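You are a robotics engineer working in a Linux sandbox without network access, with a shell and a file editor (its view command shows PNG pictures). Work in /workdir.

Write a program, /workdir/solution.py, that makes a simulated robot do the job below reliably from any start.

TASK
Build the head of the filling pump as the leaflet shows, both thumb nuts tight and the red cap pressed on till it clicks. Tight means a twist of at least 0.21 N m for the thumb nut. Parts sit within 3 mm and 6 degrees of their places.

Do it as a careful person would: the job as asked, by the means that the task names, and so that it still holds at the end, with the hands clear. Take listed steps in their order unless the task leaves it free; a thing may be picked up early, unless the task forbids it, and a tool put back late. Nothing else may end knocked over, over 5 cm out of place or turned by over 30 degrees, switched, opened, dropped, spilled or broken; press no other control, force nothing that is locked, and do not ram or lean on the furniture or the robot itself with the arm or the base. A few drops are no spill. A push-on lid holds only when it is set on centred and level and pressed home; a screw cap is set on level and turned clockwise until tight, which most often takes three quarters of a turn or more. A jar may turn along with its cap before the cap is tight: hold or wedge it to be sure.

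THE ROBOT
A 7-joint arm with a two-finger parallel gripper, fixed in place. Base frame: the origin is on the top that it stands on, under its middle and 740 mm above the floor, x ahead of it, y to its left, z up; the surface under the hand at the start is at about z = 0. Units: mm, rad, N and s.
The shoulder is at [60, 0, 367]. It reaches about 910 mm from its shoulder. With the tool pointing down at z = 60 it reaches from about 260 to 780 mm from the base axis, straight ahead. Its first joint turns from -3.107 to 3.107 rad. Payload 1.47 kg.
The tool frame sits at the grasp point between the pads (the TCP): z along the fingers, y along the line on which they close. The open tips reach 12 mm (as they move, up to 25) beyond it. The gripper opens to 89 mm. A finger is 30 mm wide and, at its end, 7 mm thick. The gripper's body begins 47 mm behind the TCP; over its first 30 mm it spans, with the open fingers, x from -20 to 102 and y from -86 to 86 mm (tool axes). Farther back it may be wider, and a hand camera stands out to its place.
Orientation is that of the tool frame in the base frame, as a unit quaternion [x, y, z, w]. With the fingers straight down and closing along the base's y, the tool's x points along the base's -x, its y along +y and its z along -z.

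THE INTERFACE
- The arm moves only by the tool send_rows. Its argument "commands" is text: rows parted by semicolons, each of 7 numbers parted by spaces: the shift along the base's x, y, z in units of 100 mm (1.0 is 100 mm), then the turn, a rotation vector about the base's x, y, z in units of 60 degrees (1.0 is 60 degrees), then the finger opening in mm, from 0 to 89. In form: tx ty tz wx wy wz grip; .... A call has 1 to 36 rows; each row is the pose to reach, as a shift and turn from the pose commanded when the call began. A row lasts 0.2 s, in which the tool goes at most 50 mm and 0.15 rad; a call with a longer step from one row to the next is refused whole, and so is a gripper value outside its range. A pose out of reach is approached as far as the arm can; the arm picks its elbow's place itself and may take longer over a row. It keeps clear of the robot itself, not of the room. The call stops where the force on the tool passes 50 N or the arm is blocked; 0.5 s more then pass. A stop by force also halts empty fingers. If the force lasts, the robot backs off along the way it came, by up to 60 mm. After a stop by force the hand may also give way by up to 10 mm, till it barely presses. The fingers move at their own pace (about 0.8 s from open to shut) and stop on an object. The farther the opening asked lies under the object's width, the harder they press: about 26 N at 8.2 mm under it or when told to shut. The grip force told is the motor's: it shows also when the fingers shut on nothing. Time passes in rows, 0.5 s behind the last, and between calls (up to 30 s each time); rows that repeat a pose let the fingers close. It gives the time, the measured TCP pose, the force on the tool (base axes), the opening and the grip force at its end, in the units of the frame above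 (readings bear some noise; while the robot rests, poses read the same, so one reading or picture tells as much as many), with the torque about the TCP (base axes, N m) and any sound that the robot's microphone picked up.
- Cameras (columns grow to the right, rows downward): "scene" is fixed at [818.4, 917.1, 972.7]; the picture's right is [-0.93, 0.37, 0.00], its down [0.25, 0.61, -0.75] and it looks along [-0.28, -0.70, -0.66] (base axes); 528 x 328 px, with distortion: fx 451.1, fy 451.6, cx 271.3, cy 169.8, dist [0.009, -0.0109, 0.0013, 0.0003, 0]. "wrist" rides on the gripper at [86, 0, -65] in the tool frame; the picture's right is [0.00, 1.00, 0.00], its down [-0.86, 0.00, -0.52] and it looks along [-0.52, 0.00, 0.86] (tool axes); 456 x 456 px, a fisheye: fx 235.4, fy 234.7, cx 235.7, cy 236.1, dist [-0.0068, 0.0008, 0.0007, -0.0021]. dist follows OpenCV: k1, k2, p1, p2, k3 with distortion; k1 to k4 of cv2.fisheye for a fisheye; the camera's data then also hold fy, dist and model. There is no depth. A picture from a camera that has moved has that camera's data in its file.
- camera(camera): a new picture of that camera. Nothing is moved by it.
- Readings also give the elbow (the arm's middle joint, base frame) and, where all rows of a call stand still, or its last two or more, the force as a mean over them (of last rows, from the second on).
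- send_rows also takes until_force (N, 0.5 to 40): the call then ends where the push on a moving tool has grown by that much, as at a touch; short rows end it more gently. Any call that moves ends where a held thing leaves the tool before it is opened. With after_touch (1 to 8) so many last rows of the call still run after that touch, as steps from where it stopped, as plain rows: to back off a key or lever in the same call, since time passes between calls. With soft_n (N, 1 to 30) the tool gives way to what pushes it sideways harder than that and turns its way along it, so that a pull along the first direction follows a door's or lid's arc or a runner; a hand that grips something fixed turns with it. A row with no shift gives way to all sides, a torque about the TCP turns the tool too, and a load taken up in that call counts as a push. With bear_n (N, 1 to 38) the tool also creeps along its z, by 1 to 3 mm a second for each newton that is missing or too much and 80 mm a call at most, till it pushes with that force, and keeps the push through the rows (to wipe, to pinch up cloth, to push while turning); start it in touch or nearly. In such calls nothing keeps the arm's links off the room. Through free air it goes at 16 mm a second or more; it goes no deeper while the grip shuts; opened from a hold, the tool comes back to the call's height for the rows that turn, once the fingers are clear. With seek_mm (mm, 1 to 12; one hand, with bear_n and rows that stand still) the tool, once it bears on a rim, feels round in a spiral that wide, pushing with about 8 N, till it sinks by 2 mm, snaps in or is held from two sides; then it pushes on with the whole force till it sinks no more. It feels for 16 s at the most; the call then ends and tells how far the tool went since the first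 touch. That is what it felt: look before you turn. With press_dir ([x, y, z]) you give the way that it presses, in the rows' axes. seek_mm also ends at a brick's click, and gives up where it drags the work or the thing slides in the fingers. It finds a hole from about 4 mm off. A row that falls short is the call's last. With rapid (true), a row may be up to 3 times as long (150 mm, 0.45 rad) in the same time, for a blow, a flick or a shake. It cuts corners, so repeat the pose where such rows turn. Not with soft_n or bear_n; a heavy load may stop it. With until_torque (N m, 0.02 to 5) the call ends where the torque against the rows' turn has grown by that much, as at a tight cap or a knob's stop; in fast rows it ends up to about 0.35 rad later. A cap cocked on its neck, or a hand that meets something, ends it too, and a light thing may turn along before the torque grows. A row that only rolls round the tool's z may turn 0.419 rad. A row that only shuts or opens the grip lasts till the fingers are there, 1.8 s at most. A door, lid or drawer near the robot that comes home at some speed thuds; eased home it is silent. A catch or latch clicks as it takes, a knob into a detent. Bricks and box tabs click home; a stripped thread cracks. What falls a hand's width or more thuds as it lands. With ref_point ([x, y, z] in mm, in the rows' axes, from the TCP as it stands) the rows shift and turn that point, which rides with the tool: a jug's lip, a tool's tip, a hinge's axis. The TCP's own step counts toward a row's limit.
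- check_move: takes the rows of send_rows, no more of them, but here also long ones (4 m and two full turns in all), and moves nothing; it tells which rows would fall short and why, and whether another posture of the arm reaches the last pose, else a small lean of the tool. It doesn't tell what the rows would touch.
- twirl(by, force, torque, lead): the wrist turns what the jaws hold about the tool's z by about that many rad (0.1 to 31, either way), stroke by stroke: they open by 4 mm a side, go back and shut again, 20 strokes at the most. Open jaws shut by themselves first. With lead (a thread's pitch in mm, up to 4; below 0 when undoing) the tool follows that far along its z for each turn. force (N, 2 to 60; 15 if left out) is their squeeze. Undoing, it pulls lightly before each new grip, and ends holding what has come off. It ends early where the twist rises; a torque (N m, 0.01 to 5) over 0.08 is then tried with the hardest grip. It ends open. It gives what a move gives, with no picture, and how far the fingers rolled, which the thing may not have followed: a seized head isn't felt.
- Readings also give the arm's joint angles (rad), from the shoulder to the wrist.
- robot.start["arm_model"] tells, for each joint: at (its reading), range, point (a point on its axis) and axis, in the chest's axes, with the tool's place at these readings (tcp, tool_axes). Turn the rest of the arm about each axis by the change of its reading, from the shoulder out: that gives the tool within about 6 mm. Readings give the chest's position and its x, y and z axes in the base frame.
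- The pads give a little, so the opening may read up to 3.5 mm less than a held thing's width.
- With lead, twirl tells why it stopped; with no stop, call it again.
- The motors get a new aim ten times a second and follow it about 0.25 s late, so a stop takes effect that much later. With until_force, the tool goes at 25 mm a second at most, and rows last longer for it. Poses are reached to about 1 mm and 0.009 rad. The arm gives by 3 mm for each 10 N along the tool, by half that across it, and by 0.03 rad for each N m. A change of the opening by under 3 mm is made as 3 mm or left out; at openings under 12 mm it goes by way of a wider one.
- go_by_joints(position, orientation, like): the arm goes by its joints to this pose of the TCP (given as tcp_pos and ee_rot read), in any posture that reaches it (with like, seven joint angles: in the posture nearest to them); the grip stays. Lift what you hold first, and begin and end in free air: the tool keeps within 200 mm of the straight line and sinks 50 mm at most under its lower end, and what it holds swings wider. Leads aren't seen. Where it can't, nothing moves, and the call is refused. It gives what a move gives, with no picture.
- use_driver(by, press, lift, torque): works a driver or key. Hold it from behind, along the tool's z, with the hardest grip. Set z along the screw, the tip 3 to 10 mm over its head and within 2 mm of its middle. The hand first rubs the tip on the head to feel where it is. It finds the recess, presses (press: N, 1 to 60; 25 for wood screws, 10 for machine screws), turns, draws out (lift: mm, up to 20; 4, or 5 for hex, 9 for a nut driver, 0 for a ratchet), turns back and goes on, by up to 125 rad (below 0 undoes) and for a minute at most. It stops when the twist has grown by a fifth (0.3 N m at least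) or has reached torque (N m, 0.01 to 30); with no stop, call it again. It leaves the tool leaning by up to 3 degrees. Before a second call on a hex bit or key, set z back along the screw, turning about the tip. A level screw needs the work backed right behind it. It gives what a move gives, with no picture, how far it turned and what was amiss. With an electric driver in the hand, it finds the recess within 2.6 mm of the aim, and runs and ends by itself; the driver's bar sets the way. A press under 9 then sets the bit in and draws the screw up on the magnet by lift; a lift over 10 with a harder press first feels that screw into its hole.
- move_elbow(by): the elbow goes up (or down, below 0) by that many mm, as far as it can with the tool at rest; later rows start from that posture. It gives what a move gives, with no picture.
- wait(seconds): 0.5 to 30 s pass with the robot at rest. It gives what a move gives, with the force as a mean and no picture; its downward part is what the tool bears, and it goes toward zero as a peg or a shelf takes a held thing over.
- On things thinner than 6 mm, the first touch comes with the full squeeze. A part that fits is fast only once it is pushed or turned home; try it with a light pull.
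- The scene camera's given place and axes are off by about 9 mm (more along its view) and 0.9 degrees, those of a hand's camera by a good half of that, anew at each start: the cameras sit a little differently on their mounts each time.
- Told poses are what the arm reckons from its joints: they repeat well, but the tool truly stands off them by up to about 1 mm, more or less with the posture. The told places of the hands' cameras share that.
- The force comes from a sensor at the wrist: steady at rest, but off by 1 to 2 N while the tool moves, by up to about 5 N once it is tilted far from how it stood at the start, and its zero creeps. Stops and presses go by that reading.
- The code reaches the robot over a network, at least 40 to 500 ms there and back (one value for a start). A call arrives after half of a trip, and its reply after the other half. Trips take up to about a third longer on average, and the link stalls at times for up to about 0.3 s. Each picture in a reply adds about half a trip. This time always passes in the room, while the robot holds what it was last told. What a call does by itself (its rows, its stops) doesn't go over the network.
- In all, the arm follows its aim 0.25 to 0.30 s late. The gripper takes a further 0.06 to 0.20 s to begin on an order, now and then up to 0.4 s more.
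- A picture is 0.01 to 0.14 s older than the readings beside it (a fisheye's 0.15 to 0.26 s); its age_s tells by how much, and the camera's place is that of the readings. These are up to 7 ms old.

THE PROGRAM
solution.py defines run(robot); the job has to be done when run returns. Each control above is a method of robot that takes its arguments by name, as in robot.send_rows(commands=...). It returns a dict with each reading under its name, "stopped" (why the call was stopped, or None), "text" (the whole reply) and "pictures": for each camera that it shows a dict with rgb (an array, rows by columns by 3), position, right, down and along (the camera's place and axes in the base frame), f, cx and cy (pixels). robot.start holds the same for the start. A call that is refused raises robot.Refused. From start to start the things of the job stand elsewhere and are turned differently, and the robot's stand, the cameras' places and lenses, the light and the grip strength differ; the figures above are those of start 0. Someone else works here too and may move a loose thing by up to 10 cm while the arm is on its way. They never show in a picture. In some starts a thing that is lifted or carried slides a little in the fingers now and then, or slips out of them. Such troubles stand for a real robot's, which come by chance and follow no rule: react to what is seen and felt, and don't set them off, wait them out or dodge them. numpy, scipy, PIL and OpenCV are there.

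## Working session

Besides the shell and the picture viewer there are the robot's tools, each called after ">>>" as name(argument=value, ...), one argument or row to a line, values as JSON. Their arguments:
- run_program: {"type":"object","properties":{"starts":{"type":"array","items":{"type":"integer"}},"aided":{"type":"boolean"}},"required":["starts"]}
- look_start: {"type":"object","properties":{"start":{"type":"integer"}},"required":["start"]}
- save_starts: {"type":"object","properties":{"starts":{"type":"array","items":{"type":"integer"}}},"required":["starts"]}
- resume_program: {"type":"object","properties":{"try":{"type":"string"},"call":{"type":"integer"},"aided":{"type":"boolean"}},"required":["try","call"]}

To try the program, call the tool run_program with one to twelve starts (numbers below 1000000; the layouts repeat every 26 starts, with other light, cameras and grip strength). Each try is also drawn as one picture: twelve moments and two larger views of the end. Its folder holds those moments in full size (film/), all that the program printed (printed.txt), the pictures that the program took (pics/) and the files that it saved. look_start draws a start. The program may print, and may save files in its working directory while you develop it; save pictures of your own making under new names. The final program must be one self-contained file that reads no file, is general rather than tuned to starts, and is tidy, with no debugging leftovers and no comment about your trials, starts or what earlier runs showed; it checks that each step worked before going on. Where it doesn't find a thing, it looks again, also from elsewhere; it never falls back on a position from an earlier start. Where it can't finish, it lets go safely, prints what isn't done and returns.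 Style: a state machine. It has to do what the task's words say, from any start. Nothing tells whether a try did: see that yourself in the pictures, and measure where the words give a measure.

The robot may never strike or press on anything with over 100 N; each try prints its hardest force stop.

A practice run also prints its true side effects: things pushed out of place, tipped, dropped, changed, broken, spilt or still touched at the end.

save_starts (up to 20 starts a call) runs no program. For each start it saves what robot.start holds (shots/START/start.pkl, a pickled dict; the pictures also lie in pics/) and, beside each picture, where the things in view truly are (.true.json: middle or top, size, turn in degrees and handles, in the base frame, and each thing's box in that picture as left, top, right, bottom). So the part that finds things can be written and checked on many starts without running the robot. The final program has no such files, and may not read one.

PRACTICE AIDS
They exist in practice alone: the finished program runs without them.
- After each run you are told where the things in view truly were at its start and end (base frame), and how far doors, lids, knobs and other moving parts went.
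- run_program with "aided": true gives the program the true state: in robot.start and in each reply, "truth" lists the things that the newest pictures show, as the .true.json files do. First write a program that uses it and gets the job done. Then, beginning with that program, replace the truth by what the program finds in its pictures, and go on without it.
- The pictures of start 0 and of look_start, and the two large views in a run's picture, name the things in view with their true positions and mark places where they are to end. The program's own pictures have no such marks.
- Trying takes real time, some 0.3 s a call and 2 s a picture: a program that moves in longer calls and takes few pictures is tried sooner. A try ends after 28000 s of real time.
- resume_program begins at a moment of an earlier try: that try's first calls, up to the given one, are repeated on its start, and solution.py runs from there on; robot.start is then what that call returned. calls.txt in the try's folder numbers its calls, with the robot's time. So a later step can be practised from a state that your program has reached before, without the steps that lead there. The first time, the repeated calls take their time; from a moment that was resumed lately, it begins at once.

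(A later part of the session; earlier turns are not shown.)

```bash
cd /workdir && for s in 152 154 155 162; do echo "=== $s"; grep -E "DROP|Setback|spot|CRASH|REFUSED|add |nowhere" runs/027_start$s/trace.txt | cut -c1-170 | head -60; done
```

```text
=== 152
 21   38    add red cap [461 -325 10] zaxis [0.0 0.0 1.0] b 0.67
 21   38    add curved track [308 -28 29] zaxis [0.0 0.0 1.0] b 0.64
 21   38    add roller [666 -4 11] zaxis [0.0 0.0 1.0] b 0.51
 21   38    add roller [650 298 11] zaxis [0.0 0.0 1.0] b 0.50
 21   38    add pin block [711 111 8] zaxis [0.0 0.0 1.0] b 0.49
 21   38    add roller [755 71 11] zaxis [0.0 0.0 1.0] b 0.49
 21   38    add thumb nut [274 -275 8] zaxis [0.0 0.0 1.0] b 0.49
 21   38    add rotor star [683 213 9] zaxis [0.0 0.0 1.0] b 0.46
 21   38    add cover [413 -192 10] zaxis [0.0 0.0 1.0] b 0.42
 21   38    add tube guide [612 174 21] zaxis [0.0 0.0 1.0] b 0.38
 30   85    spot [304 -427 8] sight b nut 0.67 [304 -428 8] l0 off (1, 0) | b nut 0.65 [304 -428 8] l0 off (1, 0) | b nut -0.03 [273 -274 8] l0 off (157, 0)
 30   85    add thumb nut [304 -428 8] zaxis [0.0 0.0 1.0] b 0.45
152  347    DROP roller carry [700 32 144]
158  359 Setback: the roller slipped out
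167  380    spot [701 31 11] sight oller 0.96 [695 12 11] l0 off (1, 0) | oller 0.96 [695 12 11] l0 off (1, 0) | oller -0.02 [667 -4 11] l0 off (34, 0)
167  380    add roller [695 12 11] zaxis [0.0 0.0 1.0] b 0.64
293  647    DROP cover grasp [412 -192 68]
300  660 Setback: the cover slipped out
311  680    spot [412 -192 11] sight cover 0.68 [416 -195 10] l0 off (1, 0) | cover 0.68 [416 -195 10] l0 off (1, 0) | cover 0.00 [411 -164 10] l0 off (32, 0)
311  680    add cover [416 -195 10] zaxis [0.0 0.0 1.0] b 0.45
345  754    DROP thumb nut carry [273 -275 115]
351  765 Setback: the thumb nut slipped out
361  781    spot [273 -275 11] sight b nut 0.45 [358 -336 8] l180 off (1, 0) | b nut 0.38 [357 -336 4] l0 off (4, 180) | b nut -0.02 [304 -428 8] l0 off (107, 180)
371  806    spot [358 -336 8] sight b nut 0.61 [358 -336 8] l180 off (1, 0) | b nut 0.58 [358 -336 4] l0 off (5, 180) | b nut 0.45 [358 -336 8] l0 off (1, 180)
371  806    add thumb nut [358 -336 8] zaxis [0.0 -0.0 -1.0] b 0.41
418 1051    DROP thumb nut grasp [357 -335 57]
425 1065 Setback: the thumb nut slipped out
437 1088    spot [357 -334 10] sight b nut 0.47 [385 -315 8] l180 off (1, 0) | b nut 0.36 [384 -315 3] l0 off (5, 180) | b nut 0.29 [385 -315 8] l0 off (2, 180)
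437 1088    add thumb nut [385 -315 8] zaxis [0.0 -0.0 -1.0] b 0.32
460 1147 Setback: the thumb nut had to be set aside
470 1165    spot [321 -303 12] sight b nut 0.33 [320 -304 14] l90 off (1, 0) | b nut -0.08 [342 -300 8] l0 off (22, 90)
470 1165    add thumb nut [320 -304 14] zaxis [-0.7 0.7 0.0] b 0.22
477 1190 Setback: the thumb nut has gone
487 1212    spot [320 -305 12] sight b nut 0.36 [320 -304 14] l90 off (1, 0) | b nut 0.14 [319 -304 8] l0 off (7, 90) | b nut -0.02 [340 -301 8] l0 off (21, 90)
487 1212    add thumb nut [320 -304 14] zaxis [-0.7 0.7 0.0] b 0.24
494 1237 Setback: the thumb nut has gone
504 1258    spot [320 -305 12] sight b nut 0.31 [320 -304 14] l90 off (1, 0) | b nut -0.04 [340 -302 8] l0 off (21, 90)
517 1289    spot [359 -139 0] sight b nut 0.64 [320 -305 14] l90 off (2, 0) | b nut 0.38 [316 -301 14] l90 off (6, 0) | b nut 0.23 [318 -306 14] l90 off (3, 0)
517 1289    add thumb nut [320 -305 14] zaxis [-0.7 0.7 0.0] b 0.45
524 1311 Setback: the thumb nut has gone
534 1332    spot [320 -305 12] sight b nut 0.35 [320 -304 14] l90 off (1, 0) | b nut 0.11 [319 -304 8] l0 off (7, 90) | b nut -0.05 [340 -301 8] l0 off (21, 90)
534 1332    add thumb nut [320 -304 14] zaxis [-0.7 0.7 0.0] b 0.23
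541 1358 Setback: the thumb nut has gone
551 1379    spot [320 -305 12] sight b nut 0.34 [320 -304 14] l90 off (1, 0) | b nut 0.14 [319 -304 8] l0 off (7, 90) | b nut -0.02 [340 -300 8] l0 off (21, 90)
551 1379    add thumb nut [320 -304 14] zaxis [-0.7 0.7 0.0] b 0.23
558 1404 Setback: the thumb nut has gone
568 1425    spot [320 -305 12] sight b nut 0.33 [320 -304 14] l90 off (1, 0) | b nut 0.13 [319 -304 8] l0 off (7, 90) | b nut -0.02 [341 -300 8] l0 off (21, 90)
578 1448    spot [148 -318 0] sight b nut 0.57 [321 -303 14] l90 off (1, 0) | b nut 0.56 [321 -303 14] l90 off (1, 0) | b nut 0.27 [319 -300 14] l90 off (4, 0)
578 1448    add thumb nut [321 -303 14] zaxis [-0.7 0.7 0.0] b 0.38
585 1470 Setback: the thumb nut has gone
595 1491    spot [321 -304 12] sight b nut 0.32 [320 -304 14] l90 off (1, 0) | b nut 0.12 [319 -304 8] l0 off (7, 90) | b nut -0.04 [341 -300 8] l0 off (21, 90)
607 1517    spot [359 139 0] sight b nut 0.16 [432 61 51] l90 off (384, 0)
618 1546    spot [643 -141 0] sight b nut -0.04 [614 7 131] l12 off (442, 78)
618 1546 Setback: the thumb nut is nowhere to be seen
628 1570    spot [321 -304 12] sight b nut 0.28 [320 -304 14] l90 off (1, 0) | b nut -0.03 [340 -301 8] l0 off (21, 90)
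628 1570    add thumb nut [320 -304 14] zaxis [-0.7 0.7 0.0] b 0.19
635 1594 Setback: the thumb nut has gone
645 1615    spot [321 -305 12] sight b nut 0.30 [320 -304 14] l90 off (1, 0) | b nut 0.09 [319 -304 8] l0 off (7, 90) | b nut -0.04 [340 -302 8] l0 off (21, 90)
645 1615    add thumb nut [320 -304 14] zaxis [-0.7 0.7 0.0] b 0.20
652 1641 Setback: the thumb nut has gone
=== 154
 19   28    add roller [427 103 11] zaxis [0.0 0.0 1.0] b 0.61
 19   28    add curved track [177 -253 29] zaxis [0.0 0.0 1.0] b 0.58
 19   28    add red cap [337 -469 10] zaxis [0.0 0.0 1.0] b 0.58
 19   28    add pin block [343 196 8] zaxis [0.0 0.0 1.0] b 0.55
 19   28    add roller [258 305 11] zaxis [0.0 0.0 1.0] b 0.52
 19   28    add roller [532 291 11] zaxis [0.0 0.0 1.0] b 0.50
 19   28    add rotor star [443 332 9] zaxis [0.0 0.0 1.0] b 0.42
 19   28    add thumb nut [310 -514 8] zaxis [0.0 0.0 1.0] b 0.36
 19   28    add cover [413 -335 10] zaxis [0.0 0.0 1.0] b 0.35
 19   28    add tube guide [188 75 21] zaxis [0.0 0.0 1.0] b 0.35
 29   70    spot [359 -139 70] sight b nut 0.02 [145 -291 61] l0 off (465, 0) | b nut 0.02 [148 -289 62] l14 off (462, 14) | b nut 0.02 [147 -289 62] l0 off (463, 0)
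 39   88    spot [148 -318 0] sight b nut 0.08 [259 -130 53] l117 off (444, 117) | b nut 0.06 [263 -128 53] l90 off (442, 90) | b nut 0.00 [266 -91 40] l90 off (464, 90)
 52  114    spot [359 139 0] sight b nut 0.14 [338 9 145] l12 off (519, 12)
 60  131    spot [643 -141 0] sight b nut 0.08 [571 -184 8] l0 off (243, 0) | b nut -0.02 [711 -198 8] l0 off (260, 0) | b nut -0.09 [607 -198 8] l0 off (229, 0)
 69  151    spot [514 -392 0] sight b nut 0.52 [586 -426 8] l0 off (0, 0) | b nut 0.52 [586 -426 8] l0 off (0, 0)
 78  173    spot [586 -426 8] sight b nut 0.59 [587 -426 8] l0 off (1, 0) | b nut 0.59 [587 -426 8] l0 off (1, 0) | b nut 0.59 [587 -426 8] l0 off (1, 0)
 78  173    add thumb nut [587 -426 8] zaxis [-0.0 -0.0 1.0] b 0.39
113  241    DROP roller pin grasp [342 196 45]
120  252 Setback: the roller pin slipped out
130  264    spot [341 195 27] sight r pin 0.45 [343 196 26] l0 off (1, 0) | r pin 0.32 [360 232 26] l0 off (41, 0) | r pin 0.26 [343 196 26] l0 off (1, 0)
130  264    add roller pin [343 196 26] zaxis [0.0 0.0 1.0] b 0.18
223  397    DROP roller pin grasp [342 195 91]
230  407 Setback: the roller pin slipped out
240  421    spot [343 196 27] sight r pin 0.49 [343 196 26] l0 off (2, 0) | r pin 0.27 [342 196 27] l0 off (1, 0) | r pin 0.27 [343 196 26] l0 off (2, 0)
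240  421    add roller pin [343 196 26] zaxis [0.0 0.0 1.0] b 0.18
272  480    DROP roller insert [329 -49 143]
278  489 Setback: the roller slipped out
287  500    spot [329 -49 130] sight oller 0.73 [330 -50 97] l0 off (1, 0) | oller 0.36 [330 -50 97] l0 off (1, 0) | oller 0.35 [329 -50 98] l0 off (1, 0)
287  500    add roller [330 -50 97] zaxis [0.0 0.0 1.0] b 0.24
319  556    DROP roller grasp [531 290 80]
326  566 Setback: the roller slipped out
335  582    spot [531 290 11] sight oller 0.92 [533 290 11] l0 off (1, 0) | oller 0.92 [533 290 11] l0 off (1, 0) | oller -0.02 [426 102 11] l0 off (216, 0)
335  582    add roller [533 290 11] zaxis [0.0 0.0 1.0] b 0.61
406  698 Setback: things are not where they were
416  710    spot [178 -253 12] sight track 0.70 [94 -220 29] l0 off (1, 0) | track 0.70 [94 -220 29] l0 off (1, 0) | track 0.70 [94 -220 29] l0 off (1, 0)
419  733   REFUSED go_by_joints it found no way there; nothing moved from [-1.11 -0.17 -0.08 2.59 -0.06 1.07 0.94] to [-1.43 -0.79 0.05 3.00 0.04 0.94 1.98]
429  758    spot [94 -220 29] sight track 0.88 [94 -221 29] l0 off (0, 0) | track 0.88 [94 -221 29] l0 off (1, 0) | track 0.06 [136 -184 29] l0 off (56, 0)
429  758    add curved track [94 -221 29] zaxis [0.0 0.0 1.0] b 0.59
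576  986    DROP thumb nut carry [585 -232 179]
582  995 Setback: the thumb nut slipped out
592 1008    spot [586 -231 10] sight b nut 0.42 [611 -184 8] l180 off (5, 0) | b nut 0.32 [609 -186 8] l0 off (3, 180) | b nut 0.31 [609 -186 8] l0 off (3, 180)
604 1030    spot [611 -184 8] sight b nut 0.26 [608 -186 8] l0 off (3, 180) | b nut 0.18 [612 -181 8] l0 off (6, 180) | b nut -0.07 [568 -200 8] l0 off (43, 180)
609 1040    spot [643 -141 0] sight b nut 0.31 [609 -180 8] l180 off (7, 0) | b nut 0.20 [613 -172 14] l90 off (15, 90) | b nut 0.14 [609 -181 8] l0 off (6, 180)
618 1058    spot [514 -392 0] sight b nut 0.33 [608 -188 8] l0 off (4, 180) | b nut 0.16 [611 -186 10] l90 off (2, 90) | b nut 0.13 [608 -195 14] l90 off (10, 90)
628 1073    spot [359 -139 70] sight 
635 1088    spot [643 141 0] sight b nut 0.44 [661 373 14] l90 off (561, 90) | b nut 0.17 [648 372 14] l90 off (559, 90) | b nut 0.04 [723 207 8] l0 off (409, 180)
650 1117    spot [661 373 14] sight b nut 0.04 [584 210 18] l61 off (397, 119) | b nut 0.02 [724 212 8] l0 off (415, 180) | b nut -0.00 [453 378 8] l0 off (585, 180)
661 1136    spot [359 139 0] sight b nut 0.02 [268 23 86] l59 off (407, 121) | b nut -0.03 [266 19 86] l90 off (407, 90) | b nut -0.03 [291 1 84] l90 off (376, 90)
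673 1165    spot [284 -556 0] sight b nut 0.14 [154 -752 14] l90 off (726, 90) | b nut 0.09 [172 -760 14] l90 off (721, 90) | b nut 0.08 [152 -753 14] l90 off (728, 90)
684 1183    spot [148 -318 0] sight b nut 0.00 [-112 -321 8] l0 off (733, 180) | b nut -0.03 [335 -451 8] l0 off (381, 180) | b nut -0.03 [308 -483 8] l0 off (422, 180)
696 1209    spot [514 392 0] sight b nut -0.00 [562 204 8] l0 off (393, 180)
709 1236    spot [5 -597 0] sight b nut 0.08 [9 -754 14] l90 off (826, 90) | b nut 0.03 [-50 -756 8] l0 off (872, 180) | b nut -0.01 [-29 -753 14] l90 off (853, 90)
754 1456    spot [-125 -273 0] sight b nut 0.18 [-146 -64 14] l90 off (765, 90) | b nut 0.00 [-139 -377 8] l0 off (772, 180) | b nut -0.00 [-171 -367 8] l0 off (801, 180)
767 1489    spot [284 556 0] sight b nut 0.05 [434 662 8] l0 off (866, 180) | b nut -0.01 [394 655 14] l90 off (868, 90) | b nut -0.02 [355 656 14] l90 off (879, 90)
773 1502    spot [-125 273 0] sight b nut 0.07 [-333 219 14] l90 off (1025, 90) | b nut 0.05 [-289 458 8] l0 off (1105, 180) | b nut -0.00 [-307 239 14] l90 off (1010, 90
782 1518    spot [5 597 0] sight b nut 0.05 [-13 660 14] l90 off (1050, 90) | b nut 0.01 [-9 770 8] l0 off (1139, 180) | b nut -0.01 [-84 637 8] l0 off (1076, 180)
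782 1518 Setback: the thumb nut is nowhere to be seen
795 1545    spot [586 -231 10] sight b nut 0.39 [609 -187 8] l0 off (3, 180) | b nut 0.38 [609 -186 8] l0 off (3, 180) | b nut 0.15 [608 -185 14] l90 off (3, 90)
810 1578    spot [661 373 14] sight b nut 0.11 [577 216 17] l63 off (402, 117) | b nut 0.05 [576 216 14] l90 off (401, 90) | b nut 0.02 [673 219 14] l90 off (408, 90)
824 1601    spot [611 -184 8] sight b nut 0.24 [609 -184 8] l0 off (3, 180) | b nut 0.24 [609 -184 8] l0 off (3, 180) | b nut 0.23 [609 -184 8] l0 off (3, 180)
=== 155
 19   31    add curved track [306 -111 29] zaxis [0.0 0.0 1.0] b 0.66
 19   31    add red cap [282 -384 10] zaxis [0.0 0.0 1.0] b 0.61
 19   31    add roller [431 72 11] zaxis [0.0 0.0 1.0] b 0.58
 19   31    add pin block [668 19 8] zaxis [0.0 0.0 1.0] b 0.54
 19   31    add rotor star [398 218 9] zaxis [0.0 0.0 1.0] b 0.50
 19   31    add thumb nut [170 -206 8] zaxis [0.0 0.0 1.0] b 0.49
 19   31    add thumb nut [126 -341 8] zaxis [0.0 0.0 1.0] b 0.48
 19   31    add roller [711 368 11] zaxis [0.0 0.0 1.0] b 0.42
 19   31    add roller [769 118 11] zaxis [0.0 0.0 1.0] b 0.42
 19   31    add tube guide [596 302 21] zaxis [0.0 0.0 1.0] b 0.37
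 28   73    spot [376 -245 10] sight cover 0.57 [376 -246 10] l0 off (1, 0) | cover 0.56 [376 -246 10] l0 off (1, 0) | cover 0.02 [396 -232 10] l0 off (24, 0)
 28   73    add cover [376 -246 10] zaxis [0.0 0.0 1.0] b 0.38
 61  141    DROP roller pin carry [601 -10 148]
 67  150 Setback: the roller pin slipped out
 76  167    spot [601 -9 79] sight r pin 0.59 [621 -59 5] l90 off (1, 0)
 85  187    spot [621 -59 5] sight r pin 0.62 [622 -59 5] l90 off (1, 0) | r pin -0.02 [761 100 22] l0 off (212, 90)
 85  187    add roller pin [622 -59 5] zaxis [-0.9 -0.3 0.0] b 0.42
132  267 Setback: no way to take the roller pin
143  289    spot [621 -58 5] sight r pin 0.56 [621 -59 5] l90 off (1, 0)
143  289    add roller pin [621 -59 5] zaxis [-0.9 -0.3 0.0] b 0.38
152  310    DROP roller pin grasp [600 -65 80]
159  322 Setback: the roller pin slipped out
168  336    spot [621 -58 12] sight r pin 0.62 [629 -55 5] l90 off (1, 0)
168  336    add roller pin [629 -55 5] zaxis [1.0 0.3 0.0] b 0.42
168  336 Setback: no way to take the roller pin
177  359    spot [629 -55 5] sight r pin 0.54 [629 -56 5] l90 off (1, 0)
177  359    add roller pin [629 -56 5] zaxis [-0.9 -0.3 0.0] b 0.36
177  359 Setback: no way to take the roller pin
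186  380    spot [629 -56 5] sight r pin 0.49 [629 -56 5] l90 off (1, 0)
196  406    spot [643 -141 0] sight r pin 0.55 [630 -56 5] l90 off (2, 0)
206  432    spot [643 141 0] sight r pin 0.06 [479 111 66] l90 off (231, 0) | r pin -0.00 [493 125 67] l90 off (234, 0) | r pin -0.01 [750 103 22] l0 off (200, 90)
220  459    spot [359 -139 0] sight r pin 0.02 [412 34 22] l0 off (234, 90)
230  477    spot [359 139 0] sight 
243  502    spot [514 -392 0] sight r pin 0.20 [547 -391 5] l90 off (346, 0) | r pin 0.19 [509 -354 5] l90 off (322, 0) | r pin 0.14 [525 -368 5] l90 off (330, 0)
254  528    spot [514 392 0] sight r pin 0.24 [396 532 5] l90 off (632, 0) | r pin 0.23 [399 536 5] l90 off (634, 0) | r pin 0.01 [281 424 5] l90 off (591, 0)
263  550    spot [396 532 5] sight r pin 0.10 [430 582 5] l90 off (667, 0) | r pin 0.08 [386 535 5] l90 off (637, 0) | r pin 0.02 [376 526 5] l90 off (633, 0)
275  577    spot [148 -318 0] sight r pin 0.28 [30 -516 5] l90 off (755, 0) | r pin 0.28 [44 -529 5] l90 off (752, 0) | r pin 0.26 [51 -536 5] l90 off (751, 0)
275  577 Setback: the roller pin is nowhere to be seen
285  596    spot [629 -56 5] sight r pin 0.50 [629 -56 5] l90 off (2, 0)
285  596    add roller pin [629 -56 5] zaxis [-0.9 -0.3 0.0] b 0.33
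285  596 Setback: no way to take the roller pin
294  618    spot [629 -56 5] sight r pin 0.64 [629 -55 5] l90 off (1, 0)
294  618    add roller pin [629 -55 5] zaxis [-1.0 -0.3 0.0] b 0.43
294  618 Setback: no way to take the roller pin
303  641    spot [629 -55 5] sight r pin 0.49 [629 -56 5] l90 off (2, 0)
313  665    spot [643 -141 0] sight r pin 0.56 [629 -56 5] l90 off (2, 0)
323  690    spot [643 141 0] sight r pin 0.12 [490 128 71] l90 off (238, 0) | r pin 0.10 [487 123 71] l76 off (237, 14) | r pin 0.02 [498 128 67] l90 off (233, 0)
337  719    spot [359 -139 0] sight r pin 0.03 [412 34 22] l0 off (234, 90)
347  738    spot [359 139 0] sight r pin 0.16 [429 51 64] l90 off (233, 0) | r pin 0.08 [418 40 60] l90 off (237, 0)
360  764    spot [514 -392 0] sight r pin 0.25 [547 -392 5] l90 off (347, 0) | r pin 0.21 [528 -373 5] l90 off (333, 0) | r pin 0.18 [520 -364 5] l90 off (328, 0)
360  764    add roller pin [547 -392 5] zaxis [-0.9 0.5 0.0] b 0.17
360  764 Setback: no way to take the roller pin
367  781    spot [547 -392 5] sight r pin 0.17 [550 -397 5] l90 off (351, 0) | r pin 0.16 [540 -386 5] l90 off (342, 0) | r pin -0.01 [409 -309 22] l0 off (336, 90)
378  805    spot [514 392 0] sight r pin 0.20 [351 488 5] l90 off (610, 0) | r pin 0.15 [284 421 5] l90 off (587, 0) | r pin 0.00 [281 425 5] l90 off (592, 0)
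387  824    spot [351 488 5] sight r pin 0.10 [360 506 5] l90 off (622, 0) | r pin -0.00 [331 475 5] l90 off (607, 0) | r pin -0.01 [383 534 5] l90 off (638, 0)
399  848    spot [148 -318 0] sight r pin 0.31 [19 -504 5] l90 off (756, 0) | r pin 0.23 [41 -525 5] l90 off (752, 0) | r pin 0.15 [32 -514 5] l90 off (752, 0)
399  848 Setback: the roller pin is nowhere to be seen
=== 162
 19   36    add curved track [186 -169 29] zaxis [0.0 0.0 1.0] b 0.65
 19   36    add roller [253 218 11] zaxis [0.0 0.0 1.0] b 0.63
 19   36    add roller [426 2 11] zaxis [0.0 0.0 1.0] b 0.63
 19   36    add red cap [470 -341 10] zaxis [0.0 0.0 1.0] b 0.57
 19   36    add rotor star [424 357 9] zaxis [0.0 0.0 1.0] b 0.49
 19   36    add pin block [336 269 8] zaxis [0.0 0.0 1.0] b 0.48
 19   36    add roller [132 576 11] zaxis [0.0 0.0 1.0] b 0.42
 19   36    add cover [377 -141 10] zaxis [0.0 0.0 1.0] b 0.40
 19   36    add tube guide [117 290 21] zaxis [0.0 0.0 1.0] b 0.39
 19   36    add thumb nut [346 -289 8] zaxis [0.0 0.0 1.0] b 0.36
 32   89    spot [521 -260 8] sight b nut 0.73 [522 -260 8] l0 off (1, 0) | b nut 0.73 [522 -260 8] l0 off (1, 0) | b nut 0.14 [524 -267 8] l0 off (6, 0)
 32   89    add thumb nut [522 -260 8] zaxis [0.0 -0.0 1.0] b 0.50
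135  324    DROP roller carry [380 48 146]
141  335 Setback: the roller slipped out
151  357    spot [381 49 82] sight oller 0.88 [372 50 81] l0 off (1, 0)
151  357    add roller [372 50 81] zaxis [0.0 0.0 1.0] b 0.59
183  430    DROP roller carry [293 264 122]
189  442 Setback: the roller slipped out
200  462    spot [293 264 12] sight oller 1.00 [285 269 11] l0 off (1, 0) | oller 1.00 [285 269 11] l0 off (1, 0) | oller -0.01 [304 252 11] l0 off (25, 0)
200  462    add roller [285 269 11] zaxis [0.0 0.0 1.0] b 0.67
280  644    DROP tube guide carry [237 139 170]
286  655 Setback: the tube guide slipped out
295  672    spot [237 140 89] sight guide 0.49 [182 90 9] l90 off (0, 0) | guide -0.00 [241 100 91] l0 off (102, 90) | guide -0.01 [178 140 21] l0 off (52, 90)
300  698    spot [182 90 9] sight guide 0.62 [183 90 9] l90 off (1, 0) | guide 0.01 [181 118 21] l0 off (30, 90)
300  698    add tube guide [183 90 9] zaxis [-0.2 1.0 0.0] b 0.44
300  698 Setback: no way to take the tube guide
305  718    spot [183 90 9] sight guide 0.59 [183 90 9] l90 off (1, 0)
305  718    add tube guide [183 90 9] zaxis [-0.2 1.0 0.0] b 0.42
305  718 Setback: no way to take the tube guide
310  739    spot [183 90 9] sight guide 0.59 [183 90 9] l90 off (1, 0) | guide 0.02 [183 118 21] l0 off (30, 90)
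320  765    spot [359 139 70] sight guide -0.01 [182 115 21] l0 off (28, 90) | guide -0.01 [190 114 21] l0 off (28, 90)
330  795    spot [148 318 0] sight guide 0.29 [182 89 9] l90 off (1, 0) | guide 0.04 [180 145 57] l90 off (73, 0) | guide 0.03 [185 152 58] l90 off (79, 0)
343  829    spot [359 -139 0] sight guide 0.06 [505 -56 53] l174 off (357, 84) | guide 0.05 [485 -77 48] l90 off (348, 0) | guide 0.04 [507 -79 40] l90 off (368, 0)
350  851    spot [-125 273 0] sight 
364  885    spot [148 -318 0] sight 
376  915    spot [514 392 0] sight guide 0.01 [504 260 49] l175 off - | guide -0.00 [503 261 49] l180 off - | guide -0.01 [531 289 40] l0 off -
390  949    spot [-125 -273 0] sight guide -0.01 [-135 -269 9] l90 off (479, 0) | guide -0.02 [-149 -263 21] l180 off (484, 90)
390  949 Setback: the tube guide is nowhere to be seen
397  969    spot [183 90 9] sight guide 0.60 [183 90 9] l90 off (1, 0) | guide 0.02 [183 118 21] l0 off (30, 90)
397  969    add tube guide [183 90 9] zaxis [-0.2 1.0 0.0] b 0.43
397  969 Setback: no way to take the tube guide
402  988    spot [183 90 9] sight guide 0.63 [183 90 9] l90 off (1, 0) | guide 0.28 [183 90 9] l90 off (1, 0) | guide 0.03 [183 118 21] l0 off (30, 90)
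402  988    add tube guide [183 90 9] zaxis [-0.2 1.0 0.0] b 0.45
402  988 Setback: no way to take the tube guide
407 1008    spot [183 90 9] sight guide 0.57 [183 90 9] l90 off (1, 0) | guide 0.23 [184 90 9] l90 off (2, 0) | guide -0.01 [208 113 21] l0 off (37, 90)
407 1008    add tube guide [184 90 9] zaxis [0.1 -1.0 0.0] b 0.16
407 1008 Setback: no way to take the tube guide
412 1028    spot [184 90 9] sight guide 0.60 [183 90 9] l90 off (1, 0) | guide 0.03 [184 118 21] l0 off (30, 90)
412 1028    add tube guide [183 90 9] zaxis [-0.2 1.0 0.0] b 0.43
412 1028 Setback: no way to take the tube guide
417 1047    spot [183 90 9] sight guide 0.61 [183 90 9] l90 off (1, 0) | guide 0.00 [210 120 21] l0 off (43, 90)
427 1071    spot [359 139 70] sight guide -0.01 [191 113 21] l0 off (28, 90) | guide -0.01 [181 112 21] l0 off (25, 90)
437 1099    spot [148 318 0] sight guide 0.45 [182 89 9] l90 off (1, 0) | guide 0.45 [182 89 9] l90 off (1, 0) | guide 0.01 [185 125 21] l0 off (37, 90)
449 1131    spot [359 -139 0] sight guide 0.08 [487 -56 53] l90 off (341, 0) | guide 0.04 [510 -101 68] l174 off (384, 84) | guide 0.04 [488 -72 45] l90 off (348, 0)
456 1153    spot [-125 273 0] sight 
470 1186    spot [148 -318 0] sight 
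482 1219    spot [514 392 0] sight 
483 1226 Setback: the tube guide is nowhere to be seen
```

```bash
cd /workdir && wc -l src/*.py && cat src/55_table.py
```

```text
   10 src/00_head.py
  240 src/10_geometry.py
   72 src/15_shapes.py
  146 src/17_parts.py
  220 src/20_view.py
  233 src/25_finding.py
   70 src/30_kinematics.py
   78 src/40_arm.py
  228 src/50_planner.py
  184 src/55_table.py
  433 src/60_assembly.py
 1914 total
# ---------------------------------------------------------------- the state of the table

FOUND = 0.33
HINTED = 0.2
NEAR = 45.0
ARRIVAL = 180.0
SHORT_DROP = 5.0
SEARCH_SPOTS = [SHOULDER * [1, 1, 0] + polar(radius, angle) for radius, widest, count in ((330, 2.6, 6), (600, 1.9, 8))
                for angle in spread(-widest, widest, count)]


def pins_in(block):
    return [Part(PIN_KIND, block.pose @ Pose((x, 0, PIN_FOOT))) for x in PIN_HOLES]


class Table:
    """What is known to stand where."""

    def __init__(self):
        self.housing = None
        self.fixed, self.loose, self.fitted = list(ROBOT), [], []
        self.occupied, self.pins_in_block = [], len(PIN_HOLES)
        self.hints, self.inspected, self.mistaken = [], [], []
        self.bar = FOUND

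    def bodies(self, *but):
        return [body for body in self.fixed + self.loose + self.fitted if body not in but]

    def of_kind(self, kind):
        return [part for part in self.loose if part.kind is kind]

    def missing(self, kind):
        needed = 1 if kind is BLOCK_KIND else sum(step.kind is kind for step in STEPS[len(self.fitted):])
        if kind is PIN_KIND and not self.of_kind(BLOCK_KIND):
            needed -= self.pins_in_block
        return needed - len(self.of_kind(kind))

    def wanted(self):
        return [kind for kind in KINDS if self.missing(kind) > 0]

    def holder(self, part):
        """The block that a pin stands in; any other part goes by itself."""
        blocks = self.of_kind(BLOCK_KIND) if part.kind is PIN_KIND else []
        return next((block for block in blocks if block.distance(part.pose([0 * UP, 44 * UP])).min() < -2), part)

    def group(self, part):
        """The part, and the pins that stand in it."""
        return [other for other in self.loose if self.holder(other) is part]

    def add(self, part, views):
        self.pins_in_block += self.holder(part) is not part
        self.loose.append(part)
        self.occupied.append(part.middle)
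        if part.kind is BLOCK_KIND:
            self.loose += sorted(pins_in(part), key=lambda pin: -support(pin, views, [part])[0])[:self.pins_in_block]

    def take(self, part):
        self.pins_in_block -= self.holder(part) is not part
        self.loose.remove(part)

    def forget(self, part):
        part = self.holder(part)
        self.loose = [other for other in self.loose if self.holder(other) is not part]
        self.suspect(part.kind, part.middle, 150)

    def doubt(self, part):
        """Forgets a part that could not be taken as it was seen, and trusts that sighting less if it comes again."""
        self.mistaken.append(part)
        self.forget(part)

    def relent(self):
        """Begins the search anew, content with fainter sightings."""
        self.bar, self.inspected, self.mistaken = HINTED, [], []

    def suspect(self, kind, spot, reach=np.inf):
        """Notes that a part of this kind has been lost over this spot: places within reach are worth a look anew."""
        plumb = np.linspace(spot, spot * [1, 1, 0], 60)
        room = np.min([plumb[:, 2], *(body.distance(plumb) for body in self.bodies())], axis=0)
        self.hints.append((1.0, kind, plumb[np.argmax(room < 12)]))
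        self.inspected = [other for other in self.inspected if np.linalg.norm(other - spot) > reach]

    def next_spot(self):
        """Where to look for missing parts: where there was a hint of one, then all round. None if nowhere."""
        self.hints = sorted((hint for hint in self.hints if hint[1] in self.wanted()), key=lambda hint: -hint[0])
        last = self.inspected[0] if self.inspected else self.housing.pose.p
        all_round = sorted(SEARCH_SPOTS, key=lambda spot: np.linalg.norm(spot - last)) if self.wanted() else []
        for spot in [spot for _, _, spot in self.hints] + all_round:
            spot = spot + DECK * (self.housing.distance(spot + 5 * UP) < 0) * UP
            if all(np.linalg.norm(spot - other) > NEAR for other in self.inspected):
                self.inspected.append(spot)
                return spot
        return None

    def sight_upright(self, views):
        """The missing parts that views of the whole table may show, as (certainty, part) pairs."""
        chart, rest = Chart(views, (250, 0), 800, 2.0, self.bodies()), Pose(R=self.housing.pose.R)
        return [(belief(part, views, chart.bodies), part)
                for kind in self.wanted() for part in search_upright(kind, rest, chart, self.missing(kind) + 4)]

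    def sight_around(self, views, spot):
        """The missing parts that near views of a spot may show, lying any way, as (certainty, part) pairs."""
        bodies, found = self.bodies(), []
        for view in views:
            view.discount(bodies)
        chart, rest = Chart(views, spot, 200, 1.5, bodies), Pose(R=self.housing.pose.R)
        for kind in self.wanted():
            seated = [Part(kind, self.housing.pose @ step.seat.shifted(step.rest * UP))
                      for step in STEPS[len(self.fitted):] if step.kind is kind is STEPS[len(self.fitted)].kind]
            seated += [pin for block in self.of_kind(BLOCK_KIND) for pin in pins_in(block) if kind is PIN_KIND]
            seated = [part for part in seated if np.linalg.norm(part.middle - spot) < NEAR]
            spots = [spot, *suspects(kind, views, spot, bodies, 4), *(part.middle + 4 * UP for part in seated)]
            parts = seated + search_upright(kind, rest, chart, 2) + search_fallen(kind, views, spots, bodies)
            found += [(1.5 * certainty, part) for certainty, part in weigh(parts, views, bodies)]
            found += [(0.41 * support(part, views, bodies)[0] / kind.least_support, part) for part in seated]
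        return found

    def take_stock(self, sightings, views, spots=()):
        """Adds the parts that are clearly sighted, near one of the spots if given, and returns them; others become hints."""
        known, hinted = list(self.loose), []
        sightings = [(certainty - 0.2 * sum(part.resembles(other, 8, 0.2) for other in self.mistaken), part)
                     for certainty, part in sightings]
        for certainty, part in sorted(sightings, key=lambda pair: -pair[0]):
            others = self.bodies(self.holder(part)) + hinted
            twins = any(np.linalg.norm(part.middle - other.middle) < 8 for other in self.loose + hinted)
            wanted = certainty > HINTED and self.missing(part.kind) > 0 and not twins
            in_reach = np.linalg.norm(part.middle - SHOULDER) < REACH
            if wanted and in_reach and min(room_round(part, others, 1.0), lowest(part)) > -2.5:
                nearest = min((np.linalg.norm(part.middle - spot) for spot in spots), default=0)
                if certainty > self.bar and nearest < NEAR + 5:
                    self.add(part, views)
                else:
                    hinted.append(part)
                    self.hints.append((certainty, part.kind, part.middle))
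        return [part for part in self.loose if part not in known]

    def follow(self, part, views, spot):
        """False if near views of a spot show that a loose part has gone. One close to the spot is fitted anew."""
        part = self.holder(part)
        others = self.bodies(part)
        views = [view for view in views if view.shows(part, others)]
        if not views:
            return True
        play = (4, 4, 0.1 if part.kind.folds else 1e-4)
        there = Part(part.kind, fit_on_level(part.shape, part.pose, views, others, play, (6, 4, 3, 2, 1.5, 1.5)))
        before, after = (support(body, views, others)[0] for body in (part, there))
        if max(before, after) < part.kind.least_support:
            self.forget(part)
            return False
        if after > before - 0.03 and part.distance(spot) < 80:
            change = there.pose @ part.pose.inverse()
            for moved in self.group(part):
                moved.pose = change @ moved.pose
        return True

    def review(self, views, spot):
        """Follows all loose parts in these views. True if none has left its place."""
        return all([self.follow(part, views, spot) for part in [part for part in self.loose if self.holder(part) is part]])

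    def spare_places(self, part, rest):
        """Frames in which the part rests so on open table, among where things have stood and in easy reach."""
        corners = np.array([0 * UP, *self.occupied, *self.housing.pose(CASE_CORNERS)], np.float32)
        hull, others, radius = cv2.convexHull(corners[:, :2].copy()), self.bodies(part), part.shape.radius
        spots = np.concatenate([SHOULDER * [1, 1, 0] + polar(r, np.arange(-1.7, 1.7, 0.06)) for r in range(300, 601, 25)])
        spots = spots[[cv2.pointPolygonTest(hull, spot[:2].tolist(), True) > radius / 3 for spot in spots]]
        room = np.min([body.distance(spots + z * UP) for body in others for z in (10, 80)], axis=0)
        merit = np.minimum(room - radius, 110) - 0.06 * np.linalg.norm(spots - part.middle, axis=1)
        chosen = [part.middle]
        for spot in spots[np.argsort(-merit)]:
            if len(chosen) < 4 and all(np.linalg.norm(spot - other) > 60 for other in chosen):
                chosen.append(spot)
        frames = [Pose.flat(*spot[:2], SHORT_DROP, yaw) @ rest @ alike for spot in chosen[1:]
                  for yaw in spread(0, 2 * np.pi, 12) for alike in part.kind.alike[::1 if part.kind.folds else 12]]
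        return [frame for frame in frames if room_round(Body(part.shape, frame), others, 13.0) > 12]

    def seats(self, step):
        """The frames that a step's part may have in its seat, and how high over them it arrives."""
        return [self.housing.pose @ step.seat @ alike for alike in step.kind.alike], ARRIVAL - step.seat.p[2]

    def when_needed(self, part):
        """The step for which the part is last needed, and the other bodies that will be there by then."""
        index = max(i for i, step in enumerate(STEPS) if step.kind is part.kind)
        built = [Part(step.kind, self.housing.pose @ step.seat) for step in STEPS[:index]]
        return STEPS[index], self.fixed + built + [other for other in self.loose
                                                   if other.kind not in [step.kind for step in STEPS[:index + 1]]]
```

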